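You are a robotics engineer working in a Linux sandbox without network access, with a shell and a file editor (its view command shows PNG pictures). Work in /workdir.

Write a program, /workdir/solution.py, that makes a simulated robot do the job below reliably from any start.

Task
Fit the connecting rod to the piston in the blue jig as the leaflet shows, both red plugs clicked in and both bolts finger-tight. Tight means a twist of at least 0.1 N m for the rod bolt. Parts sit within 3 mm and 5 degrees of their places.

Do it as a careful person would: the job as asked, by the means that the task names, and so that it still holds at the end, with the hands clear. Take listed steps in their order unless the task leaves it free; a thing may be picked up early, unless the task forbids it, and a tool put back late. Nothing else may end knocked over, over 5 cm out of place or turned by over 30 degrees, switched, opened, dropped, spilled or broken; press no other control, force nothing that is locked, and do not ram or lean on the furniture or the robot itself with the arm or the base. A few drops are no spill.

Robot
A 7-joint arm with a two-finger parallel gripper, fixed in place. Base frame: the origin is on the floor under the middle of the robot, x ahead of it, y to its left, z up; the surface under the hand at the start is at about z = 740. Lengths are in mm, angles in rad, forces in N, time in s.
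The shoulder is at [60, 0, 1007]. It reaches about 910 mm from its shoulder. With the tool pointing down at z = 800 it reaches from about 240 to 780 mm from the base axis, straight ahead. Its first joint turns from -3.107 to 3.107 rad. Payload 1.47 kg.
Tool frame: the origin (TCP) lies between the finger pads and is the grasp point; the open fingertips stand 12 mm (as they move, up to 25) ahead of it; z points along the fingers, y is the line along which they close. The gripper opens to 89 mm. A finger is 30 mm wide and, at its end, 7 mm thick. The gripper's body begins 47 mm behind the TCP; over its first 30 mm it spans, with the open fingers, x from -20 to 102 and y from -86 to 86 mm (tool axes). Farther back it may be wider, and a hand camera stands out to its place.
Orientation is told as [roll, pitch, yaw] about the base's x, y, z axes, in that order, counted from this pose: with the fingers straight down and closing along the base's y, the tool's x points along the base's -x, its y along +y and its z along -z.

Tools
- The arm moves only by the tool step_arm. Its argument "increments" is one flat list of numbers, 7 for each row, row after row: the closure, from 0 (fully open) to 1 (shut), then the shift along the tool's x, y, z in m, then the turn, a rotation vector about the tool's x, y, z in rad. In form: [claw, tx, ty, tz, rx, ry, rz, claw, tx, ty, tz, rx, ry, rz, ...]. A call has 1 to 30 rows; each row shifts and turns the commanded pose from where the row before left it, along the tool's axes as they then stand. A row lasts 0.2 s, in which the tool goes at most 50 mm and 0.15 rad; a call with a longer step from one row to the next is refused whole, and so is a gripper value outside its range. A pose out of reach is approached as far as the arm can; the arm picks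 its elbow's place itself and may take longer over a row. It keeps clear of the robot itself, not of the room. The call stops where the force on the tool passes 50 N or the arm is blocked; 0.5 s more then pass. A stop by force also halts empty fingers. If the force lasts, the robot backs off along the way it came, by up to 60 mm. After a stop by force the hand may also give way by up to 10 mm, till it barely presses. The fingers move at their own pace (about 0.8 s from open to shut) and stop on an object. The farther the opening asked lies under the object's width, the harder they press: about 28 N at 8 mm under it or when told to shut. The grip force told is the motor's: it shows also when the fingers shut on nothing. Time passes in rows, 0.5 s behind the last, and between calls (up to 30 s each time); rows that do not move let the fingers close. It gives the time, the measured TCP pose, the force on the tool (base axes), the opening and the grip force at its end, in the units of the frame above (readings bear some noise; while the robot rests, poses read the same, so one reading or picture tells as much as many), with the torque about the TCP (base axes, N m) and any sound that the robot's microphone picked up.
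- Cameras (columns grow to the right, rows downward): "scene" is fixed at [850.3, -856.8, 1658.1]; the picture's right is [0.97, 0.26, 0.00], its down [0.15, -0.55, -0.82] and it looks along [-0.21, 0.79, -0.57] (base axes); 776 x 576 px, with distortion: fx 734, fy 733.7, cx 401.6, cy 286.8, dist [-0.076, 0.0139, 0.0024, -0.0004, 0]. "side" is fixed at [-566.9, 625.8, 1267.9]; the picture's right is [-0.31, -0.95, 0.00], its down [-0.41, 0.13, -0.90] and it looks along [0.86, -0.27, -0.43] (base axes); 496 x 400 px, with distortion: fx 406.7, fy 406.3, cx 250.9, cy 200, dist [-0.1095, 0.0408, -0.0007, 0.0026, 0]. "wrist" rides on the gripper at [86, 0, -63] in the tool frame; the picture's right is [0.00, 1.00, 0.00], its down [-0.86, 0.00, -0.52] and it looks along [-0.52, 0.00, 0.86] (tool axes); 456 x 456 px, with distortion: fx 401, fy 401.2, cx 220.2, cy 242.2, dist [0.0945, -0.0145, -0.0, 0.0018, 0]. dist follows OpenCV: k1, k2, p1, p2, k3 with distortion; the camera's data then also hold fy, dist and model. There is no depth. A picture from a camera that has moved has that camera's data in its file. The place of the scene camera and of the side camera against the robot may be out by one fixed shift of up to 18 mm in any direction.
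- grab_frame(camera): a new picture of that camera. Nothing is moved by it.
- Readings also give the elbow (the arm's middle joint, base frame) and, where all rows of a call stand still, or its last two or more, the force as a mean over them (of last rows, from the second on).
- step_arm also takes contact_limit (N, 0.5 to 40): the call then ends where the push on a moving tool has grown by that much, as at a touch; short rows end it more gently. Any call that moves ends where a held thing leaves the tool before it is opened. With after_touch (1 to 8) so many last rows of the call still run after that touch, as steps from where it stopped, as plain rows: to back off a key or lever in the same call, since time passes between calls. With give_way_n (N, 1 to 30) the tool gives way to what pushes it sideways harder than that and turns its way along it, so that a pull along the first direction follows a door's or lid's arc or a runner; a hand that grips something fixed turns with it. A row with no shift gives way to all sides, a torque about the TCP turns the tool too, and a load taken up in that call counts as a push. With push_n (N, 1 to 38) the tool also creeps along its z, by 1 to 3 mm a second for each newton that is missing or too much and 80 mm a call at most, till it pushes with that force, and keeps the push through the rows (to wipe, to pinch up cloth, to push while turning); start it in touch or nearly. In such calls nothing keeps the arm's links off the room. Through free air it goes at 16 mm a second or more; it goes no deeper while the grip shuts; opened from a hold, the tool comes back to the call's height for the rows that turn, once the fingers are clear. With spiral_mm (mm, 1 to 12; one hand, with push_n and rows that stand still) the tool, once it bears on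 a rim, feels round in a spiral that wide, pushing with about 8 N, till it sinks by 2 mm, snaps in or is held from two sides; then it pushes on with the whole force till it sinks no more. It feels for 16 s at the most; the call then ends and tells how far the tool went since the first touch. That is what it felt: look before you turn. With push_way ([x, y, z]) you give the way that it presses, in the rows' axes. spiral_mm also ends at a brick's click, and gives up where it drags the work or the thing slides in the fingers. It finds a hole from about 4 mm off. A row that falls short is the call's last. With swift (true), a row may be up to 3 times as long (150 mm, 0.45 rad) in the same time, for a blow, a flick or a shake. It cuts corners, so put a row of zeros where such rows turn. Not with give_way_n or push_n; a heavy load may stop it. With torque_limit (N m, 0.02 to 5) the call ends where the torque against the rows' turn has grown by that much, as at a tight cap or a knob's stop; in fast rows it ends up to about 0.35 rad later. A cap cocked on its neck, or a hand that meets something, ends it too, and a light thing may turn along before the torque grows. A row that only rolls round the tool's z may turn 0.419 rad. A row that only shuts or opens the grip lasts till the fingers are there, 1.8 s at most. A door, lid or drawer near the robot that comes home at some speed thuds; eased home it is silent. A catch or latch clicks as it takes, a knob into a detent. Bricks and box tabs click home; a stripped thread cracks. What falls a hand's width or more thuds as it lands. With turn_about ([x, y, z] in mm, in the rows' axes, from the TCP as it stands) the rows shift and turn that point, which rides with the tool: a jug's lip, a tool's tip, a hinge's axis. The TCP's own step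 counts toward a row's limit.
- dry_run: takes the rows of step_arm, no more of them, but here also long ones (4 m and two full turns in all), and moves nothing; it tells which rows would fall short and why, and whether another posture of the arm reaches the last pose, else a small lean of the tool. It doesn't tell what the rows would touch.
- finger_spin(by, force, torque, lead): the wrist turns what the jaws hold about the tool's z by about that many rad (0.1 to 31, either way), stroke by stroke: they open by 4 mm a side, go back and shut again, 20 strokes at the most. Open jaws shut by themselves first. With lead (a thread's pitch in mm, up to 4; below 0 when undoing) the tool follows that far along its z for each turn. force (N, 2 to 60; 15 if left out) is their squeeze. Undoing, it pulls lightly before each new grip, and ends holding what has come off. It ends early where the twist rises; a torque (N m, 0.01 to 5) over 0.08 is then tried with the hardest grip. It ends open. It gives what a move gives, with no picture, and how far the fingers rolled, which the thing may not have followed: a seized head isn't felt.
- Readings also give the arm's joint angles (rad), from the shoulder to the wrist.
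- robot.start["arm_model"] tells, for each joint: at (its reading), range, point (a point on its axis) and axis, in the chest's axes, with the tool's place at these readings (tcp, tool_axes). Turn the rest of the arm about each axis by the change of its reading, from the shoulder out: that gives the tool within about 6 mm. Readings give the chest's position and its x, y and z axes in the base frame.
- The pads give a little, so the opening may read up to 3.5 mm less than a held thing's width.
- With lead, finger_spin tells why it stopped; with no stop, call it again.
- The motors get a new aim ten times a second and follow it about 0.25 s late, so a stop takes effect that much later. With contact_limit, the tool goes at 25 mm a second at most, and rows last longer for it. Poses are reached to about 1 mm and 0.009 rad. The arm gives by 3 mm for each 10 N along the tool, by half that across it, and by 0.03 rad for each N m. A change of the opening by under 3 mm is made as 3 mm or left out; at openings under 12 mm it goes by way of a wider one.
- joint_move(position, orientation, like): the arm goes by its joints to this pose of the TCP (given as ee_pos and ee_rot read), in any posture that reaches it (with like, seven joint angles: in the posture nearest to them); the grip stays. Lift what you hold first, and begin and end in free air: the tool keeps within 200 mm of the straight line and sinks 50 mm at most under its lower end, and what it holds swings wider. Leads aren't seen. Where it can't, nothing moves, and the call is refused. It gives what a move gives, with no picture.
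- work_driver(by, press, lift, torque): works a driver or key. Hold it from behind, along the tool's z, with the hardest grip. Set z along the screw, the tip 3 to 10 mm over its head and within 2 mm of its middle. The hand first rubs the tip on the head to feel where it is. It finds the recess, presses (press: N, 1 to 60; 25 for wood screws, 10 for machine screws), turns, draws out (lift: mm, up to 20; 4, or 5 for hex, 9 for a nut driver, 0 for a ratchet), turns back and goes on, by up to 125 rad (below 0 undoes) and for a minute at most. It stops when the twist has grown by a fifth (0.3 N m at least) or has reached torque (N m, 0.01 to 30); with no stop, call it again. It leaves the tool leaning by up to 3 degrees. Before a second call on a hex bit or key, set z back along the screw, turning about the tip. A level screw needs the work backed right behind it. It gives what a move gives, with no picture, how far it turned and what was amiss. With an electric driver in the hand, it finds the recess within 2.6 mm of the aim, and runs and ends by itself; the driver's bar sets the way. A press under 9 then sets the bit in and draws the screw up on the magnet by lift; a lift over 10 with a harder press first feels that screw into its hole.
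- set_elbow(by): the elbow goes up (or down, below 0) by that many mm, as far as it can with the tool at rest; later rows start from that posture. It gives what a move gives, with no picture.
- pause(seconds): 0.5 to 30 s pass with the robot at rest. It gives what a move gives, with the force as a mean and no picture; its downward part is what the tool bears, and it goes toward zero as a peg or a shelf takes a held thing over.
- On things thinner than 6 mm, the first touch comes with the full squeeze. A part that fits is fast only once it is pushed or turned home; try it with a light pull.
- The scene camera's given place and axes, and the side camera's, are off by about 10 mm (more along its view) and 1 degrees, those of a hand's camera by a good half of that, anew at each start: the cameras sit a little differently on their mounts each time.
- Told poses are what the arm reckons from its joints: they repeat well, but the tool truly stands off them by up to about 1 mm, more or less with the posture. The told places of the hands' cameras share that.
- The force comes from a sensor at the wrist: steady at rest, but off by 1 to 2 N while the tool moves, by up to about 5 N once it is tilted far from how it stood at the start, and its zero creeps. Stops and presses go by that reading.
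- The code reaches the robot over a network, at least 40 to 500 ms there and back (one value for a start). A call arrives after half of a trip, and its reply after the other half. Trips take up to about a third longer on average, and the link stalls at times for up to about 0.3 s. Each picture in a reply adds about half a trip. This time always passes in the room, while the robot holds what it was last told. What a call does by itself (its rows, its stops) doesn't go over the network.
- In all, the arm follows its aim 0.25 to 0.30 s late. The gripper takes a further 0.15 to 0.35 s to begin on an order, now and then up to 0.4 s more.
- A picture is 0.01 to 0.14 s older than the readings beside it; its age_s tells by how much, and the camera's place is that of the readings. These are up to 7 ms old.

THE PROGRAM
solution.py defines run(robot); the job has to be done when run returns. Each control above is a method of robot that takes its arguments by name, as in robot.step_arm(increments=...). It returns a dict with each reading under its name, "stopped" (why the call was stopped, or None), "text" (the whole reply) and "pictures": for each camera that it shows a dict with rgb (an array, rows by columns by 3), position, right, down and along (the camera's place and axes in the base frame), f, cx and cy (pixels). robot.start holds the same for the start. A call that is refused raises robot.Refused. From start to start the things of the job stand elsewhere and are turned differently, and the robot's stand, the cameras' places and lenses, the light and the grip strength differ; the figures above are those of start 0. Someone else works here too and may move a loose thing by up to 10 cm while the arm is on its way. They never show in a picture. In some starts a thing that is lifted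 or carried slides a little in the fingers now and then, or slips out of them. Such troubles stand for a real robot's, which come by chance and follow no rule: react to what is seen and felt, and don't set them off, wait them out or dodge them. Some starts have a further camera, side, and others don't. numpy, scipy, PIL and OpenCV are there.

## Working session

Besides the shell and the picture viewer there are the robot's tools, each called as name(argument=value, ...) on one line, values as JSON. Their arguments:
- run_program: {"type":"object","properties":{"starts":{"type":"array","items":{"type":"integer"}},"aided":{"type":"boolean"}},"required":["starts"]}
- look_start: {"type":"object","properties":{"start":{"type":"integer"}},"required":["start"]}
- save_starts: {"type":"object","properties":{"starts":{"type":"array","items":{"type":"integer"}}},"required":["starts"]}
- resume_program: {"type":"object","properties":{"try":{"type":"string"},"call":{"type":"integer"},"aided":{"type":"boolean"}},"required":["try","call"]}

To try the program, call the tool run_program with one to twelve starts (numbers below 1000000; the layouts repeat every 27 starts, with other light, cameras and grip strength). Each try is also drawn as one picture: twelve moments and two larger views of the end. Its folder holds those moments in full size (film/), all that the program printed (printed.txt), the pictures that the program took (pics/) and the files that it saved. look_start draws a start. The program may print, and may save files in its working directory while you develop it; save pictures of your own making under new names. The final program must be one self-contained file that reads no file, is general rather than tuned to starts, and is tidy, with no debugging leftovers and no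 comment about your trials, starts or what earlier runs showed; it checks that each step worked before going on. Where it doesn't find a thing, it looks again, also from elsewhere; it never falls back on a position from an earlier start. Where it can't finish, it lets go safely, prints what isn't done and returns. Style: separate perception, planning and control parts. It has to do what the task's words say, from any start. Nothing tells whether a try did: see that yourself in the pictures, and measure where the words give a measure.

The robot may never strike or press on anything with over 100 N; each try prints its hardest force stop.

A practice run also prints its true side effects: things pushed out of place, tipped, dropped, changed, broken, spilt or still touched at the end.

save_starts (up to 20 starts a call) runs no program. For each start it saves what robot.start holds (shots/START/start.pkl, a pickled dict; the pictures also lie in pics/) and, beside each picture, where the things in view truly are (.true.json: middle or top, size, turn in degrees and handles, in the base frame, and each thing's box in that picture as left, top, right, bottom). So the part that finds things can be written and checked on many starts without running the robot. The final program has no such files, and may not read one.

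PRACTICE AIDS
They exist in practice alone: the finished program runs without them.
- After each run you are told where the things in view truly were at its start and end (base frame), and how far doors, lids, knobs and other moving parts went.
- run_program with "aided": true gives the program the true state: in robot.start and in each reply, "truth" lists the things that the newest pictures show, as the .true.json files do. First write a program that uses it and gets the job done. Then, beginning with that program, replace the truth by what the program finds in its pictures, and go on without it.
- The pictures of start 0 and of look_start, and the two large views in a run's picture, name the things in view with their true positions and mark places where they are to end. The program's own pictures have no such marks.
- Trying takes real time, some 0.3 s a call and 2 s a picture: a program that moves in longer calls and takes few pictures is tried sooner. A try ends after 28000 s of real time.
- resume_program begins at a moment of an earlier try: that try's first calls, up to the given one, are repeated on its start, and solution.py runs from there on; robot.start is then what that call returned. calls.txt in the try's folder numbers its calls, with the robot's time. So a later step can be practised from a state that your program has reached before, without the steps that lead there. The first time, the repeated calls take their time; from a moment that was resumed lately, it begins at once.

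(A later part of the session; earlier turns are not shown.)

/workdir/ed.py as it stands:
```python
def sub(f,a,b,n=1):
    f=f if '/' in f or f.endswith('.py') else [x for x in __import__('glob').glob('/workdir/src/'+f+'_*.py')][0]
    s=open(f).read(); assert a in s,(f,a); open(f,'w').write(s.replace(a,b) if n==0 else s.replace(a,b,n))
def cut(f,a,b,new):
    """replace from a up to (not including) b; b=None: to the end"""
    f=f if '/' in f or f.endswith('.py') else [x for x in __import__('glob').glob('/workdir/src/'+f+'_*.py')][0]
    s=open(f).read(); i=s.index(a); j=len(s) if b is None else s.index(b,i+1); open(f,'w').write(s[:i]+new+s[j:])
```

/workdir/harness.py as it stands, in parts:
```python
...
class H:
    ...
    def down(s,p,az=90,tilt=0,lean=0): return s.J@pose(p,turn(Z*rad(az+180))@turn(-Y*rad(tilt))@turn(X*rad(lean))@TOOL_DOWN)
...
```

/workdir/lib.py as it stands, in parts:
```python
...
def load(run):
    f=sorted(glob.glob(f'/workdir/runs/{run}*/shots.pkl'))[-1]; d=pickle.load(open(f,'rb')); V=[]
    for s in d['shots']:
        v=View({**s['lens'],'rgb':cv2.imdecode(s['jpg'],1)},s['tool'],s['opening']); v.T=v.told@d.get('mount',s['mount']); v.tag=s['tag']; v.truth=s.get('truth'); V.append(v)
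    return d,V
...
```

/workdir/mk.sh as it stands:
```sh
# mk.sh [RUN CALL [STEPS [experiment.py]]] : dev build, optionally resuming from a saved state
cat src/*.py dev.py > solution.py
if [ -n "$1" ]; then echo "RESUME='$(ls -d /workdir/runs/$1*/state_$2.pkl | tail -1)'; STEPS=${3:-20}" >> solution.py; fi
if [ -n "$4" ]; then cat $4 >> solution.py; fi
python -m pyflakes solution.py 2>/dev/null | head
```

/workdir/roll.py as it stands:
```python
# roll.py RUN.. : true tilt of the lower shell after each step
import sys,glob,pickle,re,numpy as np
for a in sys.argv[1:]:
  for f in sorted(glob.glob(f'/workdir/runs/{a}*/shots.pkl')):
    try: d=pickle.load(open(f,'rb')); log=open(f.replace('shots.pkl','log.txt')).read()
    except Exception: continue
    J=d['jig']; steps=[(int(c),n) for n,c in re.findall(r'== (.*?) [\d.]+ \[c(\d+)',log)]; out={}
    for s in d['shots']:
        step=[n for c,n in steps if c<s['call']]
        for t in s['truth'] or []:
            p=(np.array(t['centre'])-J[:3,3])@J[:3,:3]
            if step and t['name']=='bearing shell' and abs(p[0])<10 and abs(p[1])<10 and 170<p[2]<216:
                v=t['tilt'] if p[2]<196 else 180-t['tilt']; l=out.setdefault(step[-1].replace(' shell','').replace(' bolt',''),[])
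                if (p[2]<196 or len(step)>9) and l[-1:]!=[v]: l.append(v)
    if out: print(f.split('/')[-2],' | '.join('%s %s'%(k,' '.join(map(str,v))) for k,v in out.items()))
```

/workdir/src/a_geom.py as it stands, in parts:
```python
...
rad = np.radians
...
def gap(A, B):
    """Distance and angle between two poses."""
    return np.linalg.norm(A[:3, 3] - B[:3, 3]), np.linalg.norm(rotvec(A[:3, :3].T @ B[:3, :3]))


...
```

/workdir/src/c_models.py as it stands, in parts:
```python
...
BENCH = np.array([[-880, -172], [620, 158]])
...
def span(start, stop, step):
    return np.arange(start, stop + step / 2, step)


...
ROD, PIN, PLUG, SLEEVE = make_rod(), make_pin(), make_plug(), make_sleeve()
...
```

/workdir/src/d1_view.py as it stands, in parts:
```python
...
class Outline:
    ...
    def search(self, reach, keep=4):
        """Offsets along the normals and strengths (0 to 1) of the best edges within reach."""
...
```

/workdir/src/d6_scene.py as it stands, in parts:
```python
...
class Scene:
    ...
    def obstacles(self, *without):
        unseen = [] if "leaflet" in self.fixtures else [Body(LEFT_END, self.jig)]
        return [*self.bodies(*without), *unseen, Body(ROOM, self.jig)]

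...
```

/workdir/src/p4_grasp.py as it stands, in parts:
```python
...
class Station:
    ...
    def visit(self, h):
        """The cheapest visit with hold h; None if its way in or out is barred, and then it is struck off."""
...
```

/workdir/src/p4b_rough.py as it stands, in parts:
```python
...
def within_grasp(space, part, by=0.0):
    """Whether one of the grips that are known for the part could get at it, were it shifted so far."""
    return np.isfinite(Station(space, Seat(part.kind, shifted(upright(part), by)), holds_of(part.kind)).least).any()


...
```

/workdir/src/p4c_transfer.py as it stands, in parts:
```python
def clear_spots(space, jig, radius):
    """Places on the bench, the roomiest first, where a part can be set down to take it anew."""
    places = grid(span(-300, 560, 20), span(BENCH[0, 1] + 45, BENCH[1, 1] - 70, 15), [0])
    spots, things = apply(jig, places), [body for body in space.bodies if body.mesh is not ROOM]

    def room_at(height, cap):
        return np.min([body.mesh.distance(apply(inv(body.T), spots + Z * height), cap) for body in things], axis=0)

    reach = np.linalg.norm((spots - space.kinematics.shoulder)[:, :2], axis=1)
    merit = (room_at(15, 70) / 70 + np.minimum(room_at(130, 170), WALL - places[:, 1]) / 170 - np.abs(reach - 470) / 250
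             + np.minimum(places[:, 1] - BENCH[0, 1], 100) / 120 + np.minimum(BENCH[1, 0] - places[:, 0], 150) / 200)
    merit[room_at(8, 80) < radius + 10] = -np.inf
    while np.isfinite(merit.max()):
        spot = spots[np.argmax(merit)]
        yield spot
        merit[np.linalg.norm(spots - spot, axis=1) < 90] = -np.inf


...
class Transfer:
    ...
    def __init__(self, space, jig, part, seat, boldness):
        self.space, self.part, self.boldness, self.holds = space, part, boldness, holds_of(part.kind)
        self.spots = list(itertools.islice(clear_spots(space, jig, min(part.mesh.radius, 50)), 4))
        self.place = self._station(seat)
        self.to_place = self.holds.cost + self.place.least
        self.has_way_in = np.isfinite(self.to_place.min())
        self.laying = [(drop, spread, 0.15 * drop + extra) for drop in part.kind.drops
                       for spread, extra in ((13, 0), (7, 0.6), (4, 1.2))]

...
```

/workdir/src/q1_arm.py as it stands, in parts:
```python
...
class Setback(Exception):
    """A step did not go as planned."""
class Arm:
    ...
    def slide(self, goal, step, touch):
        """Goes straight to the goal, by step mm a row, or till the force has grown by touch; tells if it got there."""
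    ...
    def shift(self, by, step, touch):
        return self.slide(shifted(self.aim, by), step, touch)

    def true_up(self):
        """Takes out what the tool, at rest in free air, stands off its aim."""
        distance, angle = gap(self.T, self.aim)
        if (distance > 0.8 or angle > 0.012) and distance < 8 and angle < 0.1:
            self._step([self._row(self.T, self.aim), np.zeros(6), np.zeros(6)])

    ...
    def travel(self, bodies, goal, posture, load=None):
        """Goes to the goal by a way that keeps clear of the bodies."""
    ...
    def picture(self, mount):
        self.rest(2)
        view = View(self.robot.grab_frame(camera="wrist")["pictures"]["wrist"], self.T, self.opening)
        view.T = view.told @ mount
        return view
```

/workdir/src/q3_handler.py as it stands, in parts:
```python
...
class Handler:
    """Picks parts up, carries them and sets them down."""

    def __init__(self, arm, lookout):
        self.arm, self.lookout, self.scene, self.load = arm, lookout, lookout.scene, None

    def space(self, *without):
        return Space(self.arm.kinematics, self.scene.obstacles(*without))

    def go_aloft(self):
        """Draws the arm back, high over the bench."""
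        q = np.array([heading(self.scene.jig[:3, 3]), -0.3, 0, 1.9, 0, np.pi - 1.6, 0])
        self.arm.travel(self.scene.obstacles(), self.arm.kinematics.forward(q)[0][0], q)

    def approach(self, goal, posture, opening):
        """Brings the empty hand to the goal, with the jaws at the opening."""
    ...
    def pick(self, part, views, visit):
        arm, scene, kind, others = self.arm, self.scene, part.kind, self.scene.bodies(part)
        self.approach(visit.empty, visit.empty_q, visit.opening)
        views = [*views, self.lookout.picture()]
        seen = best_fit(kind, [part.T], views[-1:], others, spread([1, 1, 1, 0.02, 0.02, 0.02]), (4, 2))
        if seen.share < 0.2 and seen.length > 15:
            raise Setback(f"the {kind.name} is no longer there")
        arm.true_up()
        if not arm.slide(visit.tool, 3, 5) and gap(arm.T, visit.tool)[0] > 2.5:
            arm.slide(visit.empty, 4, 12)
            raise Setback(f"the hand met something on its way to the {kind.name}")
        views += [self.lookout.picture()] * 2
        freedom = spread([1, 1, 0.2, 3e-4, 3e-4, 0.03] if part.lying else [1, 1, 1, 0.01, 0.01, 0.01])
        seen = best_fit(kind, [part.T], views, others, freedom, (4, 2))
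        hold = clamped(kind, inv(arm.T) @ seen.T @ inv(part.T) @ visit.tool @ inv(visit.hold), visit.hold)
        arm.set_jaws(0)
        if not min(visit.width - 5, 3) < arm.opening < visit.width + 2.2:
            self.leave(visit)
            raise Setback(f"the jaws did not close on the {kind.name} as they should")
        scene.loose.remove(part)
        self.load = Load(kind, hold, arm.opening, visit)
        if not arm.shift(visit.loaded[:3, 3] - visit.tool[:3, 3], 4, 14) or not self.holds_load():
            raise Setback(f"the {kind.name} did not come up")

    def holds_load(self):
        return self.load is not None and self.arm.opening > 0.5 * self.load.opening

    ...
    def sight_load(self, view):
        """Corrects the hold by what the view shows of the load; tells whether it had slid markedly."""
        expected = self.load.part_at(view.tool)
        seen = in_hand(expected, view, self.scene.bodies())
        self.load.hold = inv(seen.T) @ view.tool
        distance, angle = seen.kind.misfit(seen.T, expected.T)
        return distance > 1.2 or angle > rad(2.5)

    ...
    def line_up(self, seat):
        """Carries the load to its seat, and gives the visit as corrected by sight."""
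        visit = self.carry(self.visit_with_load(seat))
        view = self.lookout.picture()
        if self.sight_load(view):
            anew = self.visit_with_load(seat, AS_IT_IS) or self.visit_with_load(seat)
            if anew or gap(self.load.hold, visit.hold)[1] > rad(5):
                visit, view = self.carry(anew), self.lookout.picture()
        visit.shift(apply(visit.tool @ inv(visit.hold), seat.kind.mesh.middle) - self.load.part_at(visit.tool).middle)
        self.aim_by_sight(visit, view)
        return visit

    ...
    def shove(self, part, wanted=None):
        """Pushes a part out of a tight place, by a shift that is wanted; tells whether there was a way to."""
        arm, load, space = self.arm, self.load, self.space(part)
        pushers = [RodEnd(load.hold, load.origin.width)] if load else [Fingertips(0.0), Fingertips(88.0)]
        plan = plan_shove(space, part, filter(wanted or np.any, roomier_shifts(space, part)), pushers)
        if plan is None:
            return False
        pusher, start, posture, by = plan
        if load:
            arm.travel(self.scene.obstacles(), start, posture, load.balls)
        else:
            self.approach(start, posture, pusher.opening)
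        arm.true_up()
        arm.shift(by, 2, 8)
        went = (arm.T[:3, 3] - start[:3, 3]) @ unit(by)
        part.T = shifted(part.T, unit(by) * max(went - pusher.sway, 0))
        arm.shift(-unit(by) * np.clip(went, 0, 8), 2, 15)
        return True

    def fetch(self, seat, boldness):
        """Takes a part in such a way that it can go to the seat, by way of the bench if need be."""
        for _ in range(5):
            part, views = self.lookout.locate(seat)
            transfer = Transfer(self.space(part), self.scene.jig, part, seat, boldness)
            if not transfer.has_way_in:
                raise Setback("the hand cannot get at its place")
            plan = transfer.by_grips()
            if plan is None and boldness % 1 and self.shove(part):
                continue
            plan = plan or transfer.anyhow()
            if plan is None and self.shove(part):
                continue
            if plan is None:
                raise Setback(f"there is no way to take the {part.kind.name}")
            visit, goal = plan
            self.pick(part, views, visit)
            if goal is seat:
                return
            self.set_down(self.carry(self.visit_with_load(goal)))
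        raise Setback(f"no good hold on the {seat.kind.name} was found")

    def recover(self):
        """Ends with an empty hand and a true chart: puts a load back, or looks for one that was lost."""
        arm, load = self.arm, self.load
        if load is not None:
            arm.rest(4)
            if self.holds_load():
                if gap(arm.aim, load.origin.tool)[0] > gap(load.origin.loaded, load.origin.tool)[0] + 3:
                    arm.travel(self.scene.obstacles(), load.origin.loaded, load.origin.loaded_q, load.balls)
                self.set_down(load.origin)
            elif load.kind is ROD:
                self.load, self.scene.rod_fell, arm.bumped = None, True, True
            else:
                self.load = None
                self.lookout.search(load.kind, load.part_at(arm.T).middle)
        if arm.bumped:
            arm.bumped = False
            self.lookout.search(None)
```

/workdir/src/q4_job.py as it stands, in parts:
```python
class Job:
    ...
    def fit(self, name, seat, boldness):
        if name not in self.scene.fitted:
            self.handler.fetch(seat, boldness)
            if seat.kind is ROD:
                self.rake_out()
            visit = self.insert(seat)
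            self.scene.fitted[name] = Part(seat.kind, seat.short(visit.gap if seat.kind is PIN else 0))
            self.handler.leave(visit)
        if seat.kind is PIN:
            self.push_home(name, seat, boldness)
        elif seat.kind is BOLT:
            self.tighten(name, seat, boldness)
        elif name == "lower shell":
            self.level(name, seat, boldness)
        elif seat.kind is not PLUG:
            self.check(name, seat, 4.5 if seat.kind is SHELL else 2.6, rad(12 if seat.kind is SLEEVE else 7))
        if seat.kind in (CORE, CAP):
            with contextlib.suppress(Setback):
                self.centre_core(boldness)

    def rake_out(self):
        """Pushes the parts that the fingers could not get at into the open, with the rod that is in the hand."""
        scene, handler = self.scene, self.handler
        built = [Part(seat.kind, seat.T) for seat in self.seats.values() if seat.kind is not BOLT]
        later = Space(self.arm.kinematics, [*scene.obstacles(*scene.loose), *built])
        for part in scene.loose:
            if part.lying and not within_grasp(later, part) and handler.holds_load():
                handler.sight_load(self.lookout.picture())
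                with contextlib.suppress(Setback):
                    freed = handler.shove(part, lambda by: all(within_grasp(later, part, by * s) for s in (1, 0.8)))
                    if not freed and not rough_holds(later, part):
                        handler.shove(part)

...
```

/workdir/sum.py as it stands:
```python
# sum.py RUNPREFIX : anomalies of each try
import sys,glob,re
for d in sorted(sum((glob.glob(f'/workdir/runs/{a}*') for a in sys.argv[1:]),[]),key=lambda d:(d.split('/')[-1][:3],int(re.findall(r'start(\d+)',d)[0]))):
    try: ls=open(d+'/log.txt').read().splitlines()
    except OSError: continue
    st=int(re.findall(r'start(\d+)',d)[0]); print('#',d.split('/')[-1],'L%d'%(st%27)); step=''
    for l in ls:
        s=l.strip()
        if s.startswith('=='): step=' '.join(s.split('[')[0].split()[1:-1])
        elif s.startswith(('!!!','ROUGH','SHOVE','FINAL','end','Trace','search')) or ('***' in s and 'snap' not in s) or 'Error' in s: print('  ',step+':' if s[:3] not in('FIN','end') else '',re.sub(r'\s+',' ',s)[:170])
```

View /workdir/runs/048_start23/film.png

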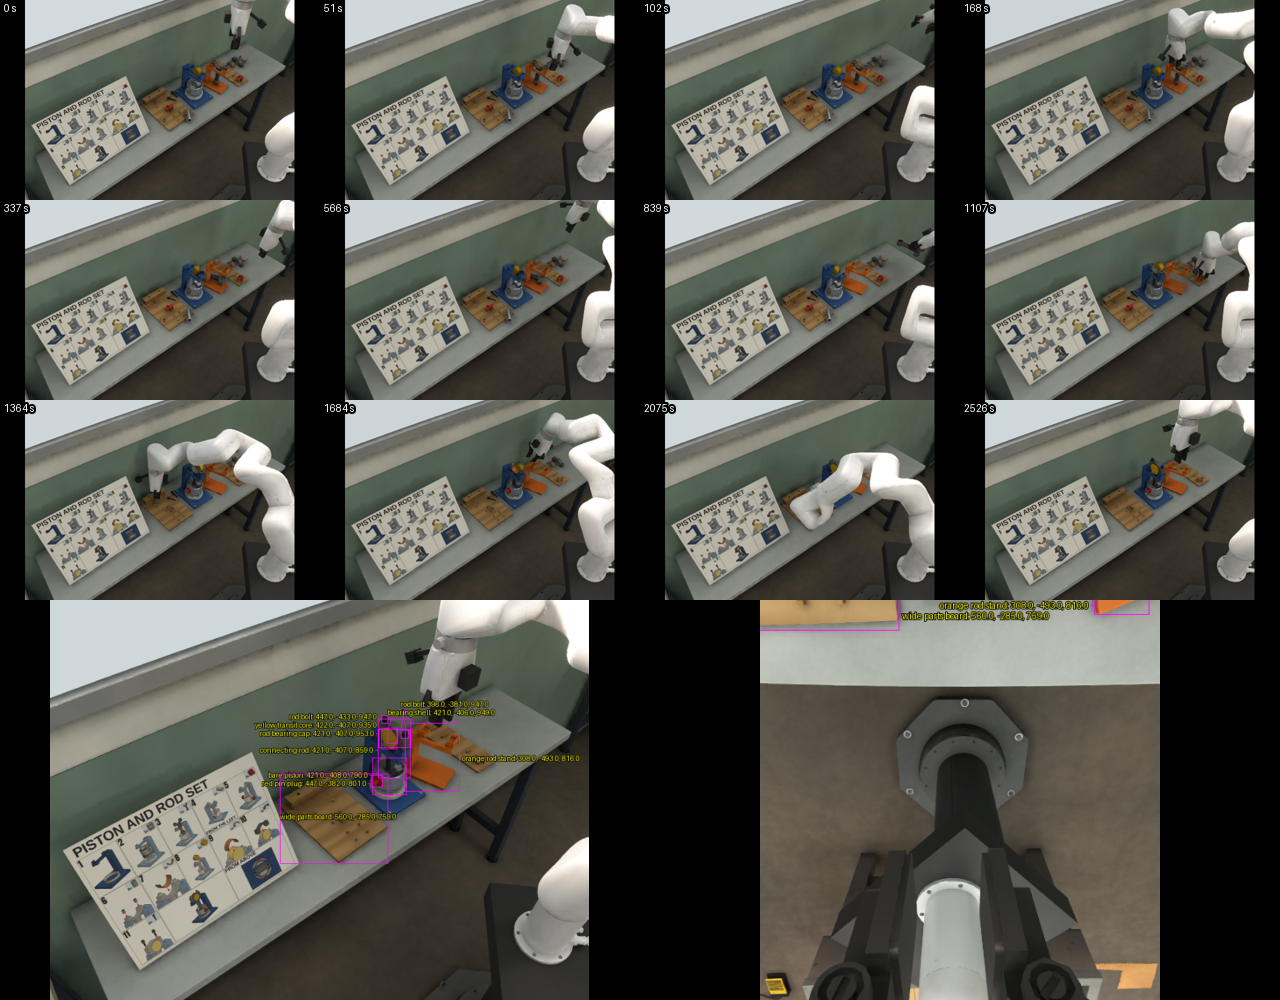

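```bash
cd /workdir && cat > /tmp/e.py <<'E'
from ed import *
sub('q3','''    """Picks parts up, carries them and sets them down."""

    def __init__(self, arm, lookout):
        self.arm, self.lookout, self.scene, self.load = arm, lookout, lookout.scene, None
''','''    """Picks parts up, carries them and sets them down. `unsure` are places where things may not lie as charted."""

    def __init__(self, arm, lookout):
        self.arm, self.lookout, self.scene, self.load, self.unsure = arm, lookout, lookout.scene, None, []
''')
sub('q3','''            arm.slide(visit.empty, 4, 12)
            raise''','''            arm.slide(visit.empty, 4, 12)
            self.unsure.append(part.middle)
            raise''')
cut('q3','''        if load:
            arm.travel(self.scene.obstacles(), start''','''        went = ''','''        if load:
            arm.travel(self.scene.obstacles(), start, posture, load.balls)
            self.unsure.append(part.middle + by)
            self.rake(by)
        else:
            self.approach(start, posture, pusher.opening)
            arm.true_up()
            arm.shift(by, 2, 8)
''')
sub('q3','''    def fetch(self''','''    def rake(self, by):
        """Pushes with the load, a short way at a time, as long as it does not swivel in the jaws."""
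        hold, legs = self.load.hold, math.ceil(np.linalg.norm(by) / 15)
        self.arm.true_up()
        for _ in range(legs):
            went = self.arm.shift(by / legs, 2, 4.5)
            if not self.holds_load():
                return
            self.sight_load(self.lookout.picture())
            if not went or gap(self.load.hold, hold)[1] > rad(3):
                return

    def fetch(self''')
sub('q3','''            arm.bumped = False
            self.lookout.search(None)
''','''            arm.bumped, self.unsure = False, [None]
        while self.unsure:
            self.lookout.search(None, self.unsure.pop())
''')
f='/workdir/src/p4c_transfer.py'
sub(f,'span(BENCH[0, 1] + 45, BENCH','span(BENCH[0, 1] + max(radius + 10, 45), BENCH')
sub(f,'merit[room_at(8, 80) < radius + 10]','merit[room_at(8, 80) < min(radius, 50) + 10]')
sub(f,'min(part.mesh.radius, 50)), 4)','part.mesh.radius), 4)')
sub('q4','''            if part.lying and not within_grasp(later, part) and handler.holds_load():''','''            if part.lying and handler.holds_load() and not within_grasp(later, part):''')
sub('q4','''            if seat.kind is ROD:
                self.rake_out()
''','''            if seat.kind is ROD:
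                self.rake_out()
''')
sub('q3','''        """Carries the load to its seat, and gives the visit as corrected by sight."""
''','''        """Carries the load to its seat, and gives the visit as corrected by sight."""
        if not self.holds_load():
            raise Setback(f"the {seat.kind.name} slipped out")
''')
E
python /tmp/e.py; grep -n "def shove" -A26 src/q3_handler.py; sh mk.sh
```

```text
139:    def shove(self, part, wanted=None):
140-        """Pushes a part out of a tight place, by a shift that is wanted; tells whether there was a way to."""
141-        arm, load, space = self.arm, self.load, self.space(part)
142-        pushers = [RodEnd(load.hold, load.origin.width)] if load else [Fingertips(0.0), Fingertips(88.0)]
143-        plan = plan_shove(space, part, filter(wanted or np.any, roomier_shifts(space, part)), pushers)
144-        if plan is None:
145-            return False
146-        pusher, start, posture, by = plan
147-        if load:
148-            arm.travel(self.scene.obstacles(), start, posture, load.balls)
149-            self.unsure.append(part.middle + by)
150-            self.rake(by)
151-        else:
152-            self.approach(start, posture, pusher.opening)
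153-            arm.true_up()
154-            arm.shift(by, 2, 8)
155-        went = (arm.T[:3, 3] - start[:3, 3]) @ unit(by)
156-        part.T = shifted(part.T, unit(by) * max(went - pusher.sway, 0))
157-        arm.shift(-unit(by) * np.clip(went, 0, 8), 2, 15)
158-        return True
159-
160-    def rake(self, by):
161-        """Pushes with the load, a short way at a time, as long as it does not swivel in the jaws."""
162-        hold, legs = self.load.hold, math.ceil(np.linalg.norm(by) / 15)
163-        self.arm.true_up()
164-        for _ in range(legs):
165-            went = self.arm.shift(by / legs, 2, 4.5)
```

run_program(starts=[17,20,22,24], aided=true)

```text
start 17: the program ran to its end; ended at 2034 s after 999 calls; force stops 0; side effects: none; picture: runs/051_start17/film.png
truly, at the start (base frame, mm): 
truly, at the end (base frame, mm): connecting rod middle [536.0, -240.0, 859.0], turned 89.0 degrees; rod bearing cap middle [536.0, -239.0, 953.0], turned -91.0 degrees; bare piston middle [536.0, -240.0, 790.0], turned -90.0 degrees; gudgeon pin middle [536.0, -240.0, 801.0], turned 90.0 degrees; bearing shell middle [536.0, -240.0, 923.0], turned -91.0 degrees; bearing shell middle [537.0, -240.0, 949.0], turned 89.0 degrees; yellow transit core middle [536.0, -240.0, 935.0], turned -91.0 degrees; dowel sleeve middle [573.0, -240.0, 937.0], turned 120.0 degrees; dowel sleeve middle [500.0, -239.0, 937.0], turned -74.0 degrees; red pin plug middle [536.0, -203.0, 801.0], turned -1.0 degrees; red pin plug middle [536.0, -277.0, 801.0], turned 0.0 degrees; rod bolt middle [573.0, -240.0, 947.0], turned 108.0 degrees; rod bolt middle [500.0, -239.0, 947.0], turned 22.0 degrees; wide parts board middle [531.0, -32.0, 759.0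], turned -95.0 degrees; orange rod stand middle [581.0, -380.0, 816.0], turned -77.0 degrees
pin: the arm was stopped on its way (stopped in row 4: the held thing left the tool)
cap: the cap did not come up
cap: the cap did not come up
All parts are fitted.

start 20: the program ran to its end; ended at 2064 s after 843 calls; force stops 0; side effects: none; picture: runs/051_start20/film.png
truly, at the start (base frame, mm): connecting rod middle [367.0, 374.0, 831.0], turned -54.0 degrees; rod bearing cap middle [645.0, 222.0, 757.0], turned 31.0 degrees; bare piston middle [266.0, 492.0, 790.0], turned -45.0 degrees; gudgeon pin middle [126.0, 518.0, 761.0], turned 55.0 degrees; bearing shell middle [234.0, 334.0, 753.0], turned -8.0 degrees; bearing shell middle [535.0, 169.0, 753.0], turned -14.0 degrees; yellow transit core middle [512.0, 426.0, 768.0], turned -171.0 degrees; dowel sleeve middle [141.0, 442.0, 748.0], turned -27.0 degrees; dowel sleeve middle [353.0, 565.0, 748.0], turned 164.0 degrees; red pin plug middle [129.0, 617.0, 767.0], turned 131.0 degrees; red pin plug middle [381.0, 199.0, 767.0], turned 126.0 degrees; rod bolt middle [13.0, 512.0, 747.0], turned -146.0 degrees; rod bolt middle [-9.0, 636.0, 747.0], turned 137.0 degrees; orange rod stand middle [375.0, 380.0, 816.0], turned -54.0 degrees; narrow parts board middle [449.0, 259.0, 753.0], turned -47.0 degrees
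truly, at the end (base frame, mm): connecting rod middle [266.0, 492.0, 859.0], turned -45.0 degrees; rod bearing cap middle [265.0, 492.0, 953.0], turned -45.0 degrees; bare piston middle [266.0, 492.0, 790.0], turned -45.0 degrees; gudgeon pin middle [266.0, 492.0, 801.0], turned 135.0 degrees; bearing shell middle [265.0, 492.0, 923.0], turned -45.0 degrees; bearing shell middle [266.0, 491.0, 949.0], turned -45.0 degrees; yellow transit core middle [265.0, 492.0, 935.0], turned -45.0 degrees; dowel sleeve middle [239.0, 466.0, 937.0], turned -81.0 degrees; dowel sleeve middle [291.0, 518.0, 937.0], turned -45.0 degrees; red pin plug middle [240.0, 518.0, 801.0], turned 39.0 degrees; red pin plug middle [292.0, 466.0, 801.0], turned 45.0 degrees; rod bolt middle [240.0, 466.0, 947.0], turned 2.0 degrees; rod bolt middle [291.0, 518.0, 947.0], turned -15.0 degrees; orange rod stand middle [375.0, 380.0, 816.0], turned -54.0 degrees; narrow parts board middle [449.0, 259.0, 753.0], turned -47.0 degrees
front bolt: the arm was stopped on its way (the held thing left the tool)
All parts are fitted.

start 22: the program ran to its end; ended at 1611 s after 673 calls; force stops 0; side effects: none; picture: runs/051_start22/film.png
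truly, at the start (base frame, mm): connecting rod middle [468.0, 140.0, 831.0], turned -47.0 degrees; rod bearing cap middle [664.0, -96.0, 757.0], turned -116.0 degrees; bare piston middle [407.0, 280.0, 790.0], turned -45.0 degrees; gudgeon pin middle [426.0, 443.0, 753.0], turned 94.0 degrees; bearing shell middle [443.0, 22.0, 753.0], turned 43.0 degrees; bearing shell middle [720.0, 6.0, 753.0], turned -74.0 degrees; yellow transit core middle [660.0, 183.0, 776.0], turned 0.0 degrees; dowel sleeve middle [354.0, 523.0, 748.0], turned -104.0 degrees; dowel sleeve middle [126.0, 364.0, 748.0], turned 86.0 degrees; red pin plug middle [243.0, 402.0, 767.0], turned 128.0 degrees; red pin plug middle [550.0, 16.0, 767.0], turned 135.0 degrees; rod bolt middle [245.0, 471.0, 755.0], turned 72.0 degrees; rod bolt middle [303.0, 175.0, 747.0], turned -4.0 degrees; orange rod stand middle [476.0, 146.0, 816.0], turned -47.0 degrees; wide parts board middle [255.0, 418.0, 759.0], turned -45.0 degrees
truly, at the end (base frame, mm): connecting rod middle [407.0, 280.0, 859.0], turned -46.0 degrees; rod bearing cap middle [407.0, 280.0, 953.0], turned -46.0 degrees; bare piston middle [408.0, 280.0, 790.0], turned -45.0 degrees; gudgeon pin middle [407.0, 280.0, 801.0], turned -45.0 degrees; bearing shell middle [407.0, 278.0, 923.0], turned 135.0 degrees; bearing shell middle [409.0, 280.0, 949.0], turned -45.0 degrees; yellow transit core middle [408.0, 280.0, 935.0], turned 135.0 degrees; dowel sleeve middle [434.0, 305.0, 937.0], turned -178.0 degrees; red pin plug middle [381.0, 306.0, 801.0], turned -135.0 degrees; red pin plug middle [434.0, 254.0, 801.0], turned 45.0 degrees; rod bolt middle [381.0, 255.0, 947.0], turned 67.0 degrees; rod bolt middle [433.0, 305.0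, 947.0], turned -86.0 degrees; orange rod stand middle [476.0, 146.0, 816.0], turned -47.0 degrees; wide parts board middle [255.0, 418.0, 759.0], turned -45.0 degrees
All parts are fitted.

start 24: the program ran to its end; ended at 1533 s after 634 calls; force stops 0; side effects: none; picture: runs/051_start24/film.png
truly, at the start (base frame, mm): connecting rod middle [645.0, 33.0, 831.0], turned -38.0 degrees; rod bearing cap middle [769.0, -184.0, 757.0], turned -58.0 degrees; bare piston middle [549.0, 139.0, 790.0], turned -45.0 degrees; gudgeon pin middle [602.0, 260.0, 753.0], turned -91.0 degrees; bearing shell middle [842.0, -213.0, 753.0], turned -145.0 degrees; bearing shell middle [915.0, -66.0, 753.0], turned -36.0 degrees; yellow transit core middle [530.0, -8.0, 768.0], turned -118.0 degrees; dowel sleeve middle [488.0, 226.0, 748.0], turned -85.0 degrees; dowel sleeve middle [392.0, 70.0, 748.0], turned 133.0 degrees; red pin plug middle [371.0, 261.0, 767.0], turned 125.0 degrees; red pin plug middle [662.0, -148.0, 767.0], turned 131.0 degrees; rod bolt middle [571.0, 324.0, 747.0], turned 32.0 degrees; rod bolt middle [537.0, 243.0, 747.0], turned 125.0 degrees; wide parts board middle [384.0, 277.0, 759.0], turned -48.0 degrees; orange rod stand middle [651.0, 41.0, 816.0], turned -38.0 degrees
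truly, at the end (base frame, mm): connecting rod middle [549.0, 138.0, 859.0], turned -45.0 degrees; rod bearing cap middle [769.0, -184.0, 757.0], turned -58.0 degrees; bare piston middle [549.0, 138.0, 790.0], turned -44.0 degrees; gudgeon pin middle [548.0, 139.0, 801.0], turned 136.0 degrees; bearing shell middle [548.0, 140.0, 923.0], turned 135.0 degrees; bearing shell middle [965.0, -68.0, 753.0], turned 40.0 degrees; yellow transit core middle [548.0, 139.0, 935.0], turned -45.0 degrees; dowel sleeve middle [574.0, 164.0, 937.0], turned 97.0 degrees; dowel sleeve middle [523.0, 112.0, 937.0], turned 118.0 degrees; red pin plug middle [523.0, 164.0, 801.0], turned 46.0 degrees; red pin plug middle [575.0, 112.0, 801.0], turned 46.0 degrees; rod bolt middle [571.0, 324.0, 747.0], turned 32.0 degrees; rod bolt middle [537.0, 243.0, 747.0], turned 125.0 degrees; orange rod stand middle [651.0, 41.0, 816.0], turned -38.0 degrees; narrow parts board middle [724.0, -83.0, 753.0], turned -42.0 degrees
upper shell: the jaws did not close on the shell as they should
upper shell: the jaws did not close on the shell as they should
upper shell: the jaws did not close on the shell as they should
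CRASH IndexError('index 0 is out of bounds for axis 0 with size 0')
```

```bash
cd /workdir; export OMP_NUM_THREADS=1 OPENBLAS_NUM_THREADS=1; python sum.py 051; python roll.py 051; grep TILT runs/051*/log.txt
```

```text
# 051_start17 L17
   rod: SHOVE shell [388.7 95.6 -0.3] lying 0.61 None 0s
   pin: !!! the arm was stopped on its way (stopped in row 4: the held thing left the tool) [c172 p40]
   pin: search pin [ -65.7 -121.2 75.3]
   rear sleeve: search sleeve [-166.6 51.1 16.1]
   upper shell: ROUGH ('[381.1 83.6 40.3] tilt 37 lean -17 cam -89', 'w 28.0 op 32', 'STAGE [ 120. -127. 0.]') 18s
   cap: !!! the cap did not come up [c640 p133]
   cap: search cap [ 141.7 -112.5 34.4]
   cap: !!! the cap did not come up [c673 p142]
   cap: search cap [ 142.3 -113.7 52.7]
   front bolt: ROUGH None 28s
   front bolt: SHOVE bolt [-124.2 120.5 9. ] z[-0.5 0.84 -0.2 ] 0.45 ('[-111.6 78.1 34.7] tilt 4 lean 4 cam -53', 0.0, array([29., 17.])) 35s
   front bolt: search bolt [-92.4 124.8 11.5]
   front bolt: ROUGH ('[-92.7 103.6 28.7] tilt 2 lean -2 cam -62', 'w 8.0 op 12', 'STAGE [ 125.7 -138. 8.2]') 30s
    FINAL pin [-1 0 0]/19; lower shell [-1 0 0]/1; core [-1 0 -1]/56; upper shell [-1 1 -1]/179;
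    end [c999 p194] clock 2034 real 2670 cpu 457
# 051_start20 L20
   rod: SHOVE sleeve [ 10.4 113.3 7.7] lying 0.60 ('[104.9 96.9 131.4] tilt 31 lean -0 cam -10', 24.0, array([-62., 0.])) 90s
   rod: search None [-51.6 113.4 7.7]
   front bolt: !!! the arm was stopped on its way (the held thing left the tool) [c650 p129]
   front bolt: search bolt [-29.5 -97. 204. ]
   front bolt: SHOVE bolt [96.7 0.7 8.2] lying 0.58 ('[ 87. -55.8 23.4] tilt 50 lean -50 cam -1', 0.0, array([ 0., 69.])) 51s
   front bolt: search bolt [92.2 55.6 6.5]
   front bolt: SHOVE bolt [79.5 65.6 8.1] lying 0.47 ('[73.3 46.2 37.9] tilt 4 lean -4 cam 57', 0.0, array([ 5., 17.])) 49s
    FINAL pin [0 0 0]/3; lower shell [0 0 0]/0; core [ 0 0 -2]/45; upper shell [ 1 0 -1]/180;
    end [c843 p158] clock 2064 real 2676 cpu 449
# 051_start22 L22
   pin: search pin [380.2 -36.6 14.1]
    FINAL pin [ 1 -1 0]/39; lower shell [ 2 -2 0]/5; core [ 1 0 -1]/5; upper shell [2 1 0]/175;
    end [c673 p129] clock 1610 real 2008 cpu 215
# 051_start24 L24
   rod: SHOVE pin [-47.8 124. 13.9] lying 0.48 None 4s
   rod: SHOVE shell [403.2 113.8 0.2] lying 0.50 None 0s
   rod: SHOVE bolt [-126.3 143.2 8.5] lying 0.38 None 80s
   pin: ROUGH ('[-59.7 115.9 32.8] tilt 41 lean -8 cam -128', 'w 68.0 op 72', 'STAGE [ 180. -127. 13.7]') 37s
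   front sleeve: search sleeve [ -61.9 -159.9 7.6]
   upper shell: ROUGH ('[380.3 98.2 40.1] tilt 38 lean -38 cam -31', 'w 28.0 op 32', 'STAGE [ 100. -127. 0.]') 20s
   upper shell: !!! the jaws did not close on the shell as they should [c501 p100]
   upper shell: search shell [403.3 114.7 13.4]
   upper shell: SHOVE shell [411.4 122.7 0.3] lying 0.51 None 0s
   upper shell: ROUGH ('[392.3 103.8 40.1] tilt 39 lean -39 cam -27', 'w 28.0 op 32', 'STAGE [ 100. -127. 0.]') 21s
   upper shell: !!! the jaws did not close on the shell as they should [c550 p112]
   upper shell: search shell [411.4 122.6 13.5]
   upper shell: ROUGH ('[401.9 111.4 38.4] tilt 73 lean 13 cam 109', 'w 36.0 op 40', 'STAGE [ 100. -127. 0.]') 22s
   upper shell: !!! the jaws did not close on the shell as they should [c600 p124]
   upper shell: search shell [417.7 133.2 13.4]
   upper shell: Traceback (most recent call last):
   upper shell: IndexError: index 0 is out of bounds for axis 0 with size 0
    FINAL pin [0 1 1]/22; lower shell [-1 1 0]/1; core [ 0 0 -1]/2;
    end [c634 p132] clock 1532 real 1853 cpu 485
051_start17 upper 1 | cap 1 0 | rear 0 1 | front 1
051_start20 lower 3 0 | core 0 | upper 0 2 | cap 2 0 | rear 0 | front 0
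051_start22 lower 0 | core 0 1 | upper 1 | cap 1 | rear 1 3 | front 3 5
051_start24 lower 1 | core 1 | upper 1
runs/051_start17/log.txt:  TILT 1 rest set_jaws [c592 p123]
runs/051_start17/log.txt:  TILT 0 slide g [c717 p152]
runs/051_start17/log.txt:  TILT 1 slide g [c781 p165]
runs/051_start17/log.txt:  TILT 0 rest set_jaws [c798 p168]
runs/051_start17/log.txt:  TILT 1 roll_to g [c799 p168]
runs/051_start17/log.txt:  TILT 0 rest set_jaws [c800 p168]
runs/051_start17/log.txt:  TILT 1 rest set_jaws [c810 p168]
runs/051_start20/log.txt:  TILT 180 slide g [c386 p81]
runs/051_start20/log.txt:  TILT 2 rest set_jaws [c495 p103]
runs/051_start20/log.txt:  TILT 0 feel_in g [c531 p110]
runs/051_start22/log.txt:  TILT 180 slide g [c380 p78]
runs/051_start22/log.txt:  TILT 1 rest set_jaws [c453 p94]
runs/051_start22/log.txt:  TILT 2 roll_to g [c569 p116]
runs/051_start22/log.txt:  TILT 3 g tighten [c584 p116]
runs/051_start22/log.txt:  TILT 4 rest set_jaws [c651 p127]
runs/051_start22/log.txt:  TILT 5 g tighten [c663 p127]
runs/051_start24/log.txt:  TILT 180 slide g [c430 p85]
```

```bash
cd /workdir && sed -n '/== upper shell/,$p' runs/051_start24/log.txt | grep -v "      confirm\|true_up\|jig seen" | cut -c1-220; sed -n '/== rear bolt/,$p' runs/051_start22/log.txt | grep -v "confirm\|true_up\|jig seen\|plan\|pads\|left" | cut -c1-120
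```

```text
== upper shell 0.0 [c483 p96] clock 1190 real 1529 cpu 382
  confirm True shell [403.3 114.7   0.2] lying 0.49 by 0.9 mm 0.3 deg [c491 p98]
  plan None 0s
  ROUGH ('[380.3  98.2  40.1] tilt 38 lean -38 cam -31', 'w 28.0 op 32', 'STAGE [ 100. -127.    0.]') 20s
  left [367.5  73.5  74.7] F[ 0.3  0.3 -0.1] op 32.0  [c501 p100]
  !!! the jaws did not close on the shell as they should [c501 p100]
== upper shell 0.5 [c501 p100] clock 1252 real 1592 cpu 405
  confirm False shell [403.3 114.7   0.2] lying 0.49 by 0.0 mm 0.0 deg [c509 p102]
  search shell [403.3 114.7  13.4]
    review 6 new: shell [411.5 122.4   0.2] lying 0.48 doubts [] lacking [] 4s [c533 p108]
  confirm True shell [411.4 122.7   0.3] lying 0.51 by 0.3 mm 0.2 deg [c541 p110]
  plan None 0s
  SHOVE shell [411.4 122.7   0.3] lying 0.51 None 0s
  ROUGH ('[392.3 103.8  40.1] tilt 39 lean -39 cam -27', 'w 28.0 op 32', 'STAGE [ 100. -127.    0.]') 21s
  left [380.6  77.8  74.5] F[ 0.3  0.8 -0.4] op 32.0  [c550 p112]
  !!! the jaws did not close on the shell as they should [c550 p112]
== upper shell 1.0 [c550 p112] clock 1360 real 1691 cpu 432
  confirm False shell [411.4 122.7   0.3] lying 0.51 by 0.0 mm 0.0 deg [c558 p114]
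  search shell [411.4 122.6  13.5]
    review 6 new: shell [417.8 133.    0.3] lying 0.45 doubts [[612.0, 50.0], [615.0, 158.0]] lacking [] 7s [c579 p120]
  confirm True shell [417.7 133.2   0.2] lying 0.46 by 0.2 mm 0.1 deg [c588 p122]
  plan None 0s
  ROUGH ('[401.9 111.4  38.4] tilt 73 lean 13 cam 109', 'w 36.0 op 40', 'STAGE [ 100. -127.    0.]') 22s
  left [386.9  70.9  52.3] F[0.8 1.1 0.4] op 40.0  [c600 p124]
  !!! the jaws did not close on the shell as they should [c600 p124]
== upper shell 1.5 [c600 p124] clock 1472 real 1795 cpu 465
  confirm False shell [417.7 133.2   0.2] lying 0.46 by 0.0 mm 0.0 deg [c608 p126]
  search shell [417.7 133.2  13.4]
    review 6 new:  doubts [[621.0, 158.0], [603.0, 158.0], [618.0, 2.0], [618.0, 20.0], [618.0, 38.0], [330.0, 23.0], [618.0, 56.0], [330.0, 2.0]] lacking ['shell'] 18s [c634 p132]
Traceback (most recent call last):
  File "solution.py", line 2912, in run
    if 'RESUME' not in globals(): _run(robot)
                                  ~~~~^^^^^^^
  File "solution.py", line 2806, in run
    job.work()
    ~~~~~~~~^^
  File "solution.py", line 2626, in work
    self.fit(name, seat, 0.5 * attempt)
    ~~~~~~~~^^^^^^^^^^^^^^^^^^^^^^^^^^^
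  File "solution.py", line 2830, in g
    try: r=f(*a,**k)
           ~^^^^^^^^
  File "solution.py", line 2636, in fit
    self.handler.fetch(seat, boldness)
    ~~~~~~~~~~~~~~~~~~^^^^^^^^^^^^^^^^
  File "solution.py", line 2571, in fetch
    part, views = self.lookout.locate(seat)
                  ~~~~~~~~~~~~~~~~~~~^^^^^^
  File "solution.py", line 2390, in locate
    self.search(seat.kind, part.middle)
    ~~~~~~~~~~~^^^^^^^^^^^^^^^^^^^^^^^^
  File "solution.py", line 2830, in g
    try: r=f(*a,**k)
           ~^^^^^^^^
  File "solution.py", line 2379, in search
    self._follow_up(scene.review(views), kind)
    ~~~~~~~~~~~~~~~^^^^^^^^^^^^^^^^^^^^^^^^^^^
  File "solution.py", line 2364, in _follow_up
    self.scene.review(self.close_look(Part(PIN, pose(spot + 12 * Z)), 3))
    ~~~~~~~~~~~~~~~~~^^^^^^^^^^^^^^^^^^^^^^^^^^^^^^^^^^^^^^^^^^^^^^^^^^^^
  File "solution.py", line 2830, in g
    try: r=f(*a,**k)
           ~^^^^^^^^
  File "solution.py", line 1196, in review
    found, doubts = find_parts(Chart(self.jig), views, self.white, self.bodies(*flat), flat, self.lacking())
                    ~~~~~~~~~~^^^^^^^^^^^^^^^^^^^^^^^^^^^^^^^^^^^^^^^^^^^^^^^^^^^^^^^^^^^^^^^^^^^^^^^^^^^^^^
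  File "solution.py", line 1079, in find_parts
    stir, found, doubts = stir_of(chart, list(clues.values())), [], []
                          ~~~~~~~^^^^^^^^^^^^^^^^^^^^^^^^^^^^^
  File "solution.py", line 1024, in stir_of
    found.append(middle_values(layers, 0.25) * (np.isfinite(layers).sum(0) > 1))
                 ~~~~~~~~~~~~~^^^^^^^^^^^^^^
  File "solution.py", line 938, in middle_values
    return np.nan_to_num(np.take_along_axis(np.sort(layers, axis=0), rank, 0)[0])
                         ~~~~~~~~~~~~~~~~~~^^^^^^^^^^^^^^^^^^^^^^^^^^^^^^^^^^
IndexError: index 0 is out of bounds for axis 0 with size 0

FINAL pin [0 1 1]/22; lower shell [-1  1  0]/1; core [ 0  0 -1]/2;
end [c634 p132] clock 1532 real 1853 cpu 485
== rear bolt 0.0 [c501 p106] clock 1172 real 1336 cpu 199
  picked op 13.2 refit 0.9 mm 0.1 deg [c524 p110]
  carried [ 20.7  36.5 247.1] tilt 90 lean 0 cam 180 gap 8 op 21.6 [c528 p110]
  carried [ 23.1  36.4 244.9] tilt 95 lean -0 cam 179 gap 8 op 21.6 [c531 p111]
  touch 4 [ 22.8  36.7 273.5] F[-0.  -0.8  0.1] op 13.2 the force on the tool changed by as much as w to go 14.6 [c534 p
  advanced short 28.5 [ 22.8  36.7 273.5] F[-0.  -0.8  0.1] op 13.2 the force on the tool changed by as much as w [c534 
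  spiral 5 3 moved [  1.7  -0.9 -32.1] [ 24.5  35.8 241.4] F[ 0.3 -0.9  1.6] op 13.2 it sank and bears again, or is held
  check 0.55 [ 0.6 -0.4  5.2] r[-0.1  0.4  0. ] true [ 1. -0. -1.] tilt 0 [c548 p115]
  advanced short -0.2 [  1.2  37.8 253.4] F[-0.6  0.4  0.1] op 25.2  [c554 p116]
  stroke q7 2.10 [  0.8  37.1 253. ] F[-0.6  0.4  0.1] op 14.8  [-0.1, -0.06, -0.01]
  stroke q7 2.10 [  1.   36.9 252.5] F[ 0.1 -3.1  0.2] op 14.8  [-0.23, 0.1, 0.02]
  stroke q7 2.10 [  0.7  37.1 252.4] F[-0.9  0.5 -1.8] op 14.8  [-0.11, -0.06, -0.01]
  TILT 2 roll_to g [c569 p116]
  stroke q7 2.10 [  0.8  36.8 252.4] F[-1.2 -2.3 -1. ] op 14.8  [-0.17, -0.06, -0.01]
  stroke q7 2.10 [  1.   36.9 252.4] F[-1.7 -3.   0. ] op 14.8  [-0.2, -0.05, 0.02]
  stroke q7 2.10 [  0.8  36.9 252.6] F[-0.8  0.7 -1.6] op 14.8  [-0.09, -0.07, -0.01]
  stroke q7 -1.63 [  0.2  36.6 253. ] F[-2.1  0.1  0.3] op 13.2 the torque grew by the amount asked; the comm [-0.08, -0
  TILT 3 g tighten [c584 p116]
  screw True None [  0.8  36.8 252.5] F[-0.9  0.8  0.5] op 23.2  [c586 p116]
  check 0.57 [0.5 0.2 0.1] r[ 0.   0.3 -0. ] true [ 0. -0. -1.] tilt 0 [c594 p118]
== front bolt 0.0 [c594 p118] clock 1415 real 1730 cpu 208
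  picked op 13.2 refit 0.7 mm 0.1 deg [c610 p122]
  carried [-14.9 -27.9 253. ] tilt 75 lean -0 cam 150 gap 8 op 21.6 [c613 p122]
  carried [-16.7 -26.6 250.7] tilt 80 lean -0 cam 152 gap 8 op 21.6 [c616 p123]
  advanced short -1.0 [-15.3 -26.2 249.7] F[-1.1 -1.   1.3] op 13.2  [c621 p124]
  check 0.54 [1.  0.3 5.2] r[ 0.1 -0.7  0. ] true [ 0. -0. -1.] tilt 0 [c631 p126]
  advanced short -0.3 [  1.  -36.3 252.7] F[-0.8  0.4  0.8] op 24.8  [c637 p127]
  stroke q7 2.02 [  0.8 -36.  251.9] F[-1.3  0.7 -3.7] op 13.2  [-0.2, -0.02, 0.02]
  stroke q7 2.04 [  1.1 -36.4 251.8] F[-0.8  1.3 -1.3] op 12.8  [-0.13, -0.04, -0.01]
  stroke q7 2.03 [  1.  -36.7 251.5] F[-1.5  0.1  0.2] op 13.2  [-0.21, -0.04, 0.0]
  TILT 4 rest set_jaws [c651 p127]
  stroke q7 2.03 [  0.8 -36.2 251.7] F[-0.8  1.6 -1.6] op 12.8  [-0.18, 0.01, 0.0]
  stroke q7 2.04 [  0.8 -36.8 251.9] F[-1.1 -1.1  0.3] op 13.2  [-0.18, 0.01, 0.01]
  stroke q7 1.94 [  1.  -36.3 251.8] F[0.6 0.1 0.4] op 13.2 the torque grew by the amount asked; the comm [-0.16, -0.03,
  TILT 5 g tighten [c663 p127]
  screw True None [ -0.  -36.4 251.9] F[-1.   0.6 -0. ] op 24.0  [c665 p127]
  check 0.63 [-0.3  0.1  0.6] r[-0.3 -0.1 -0. ] true [ 0. -0. -1.] tilt 0 [c672 p129]
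FINAL pin [ 1 -1  0]/39; lower shell [ 2 -2  0]/5; core [ 1  0 -1]/5; upper shell [2 1 0]/175;
end [c673 p129] clock 1610 real 2008 cpu 215
```

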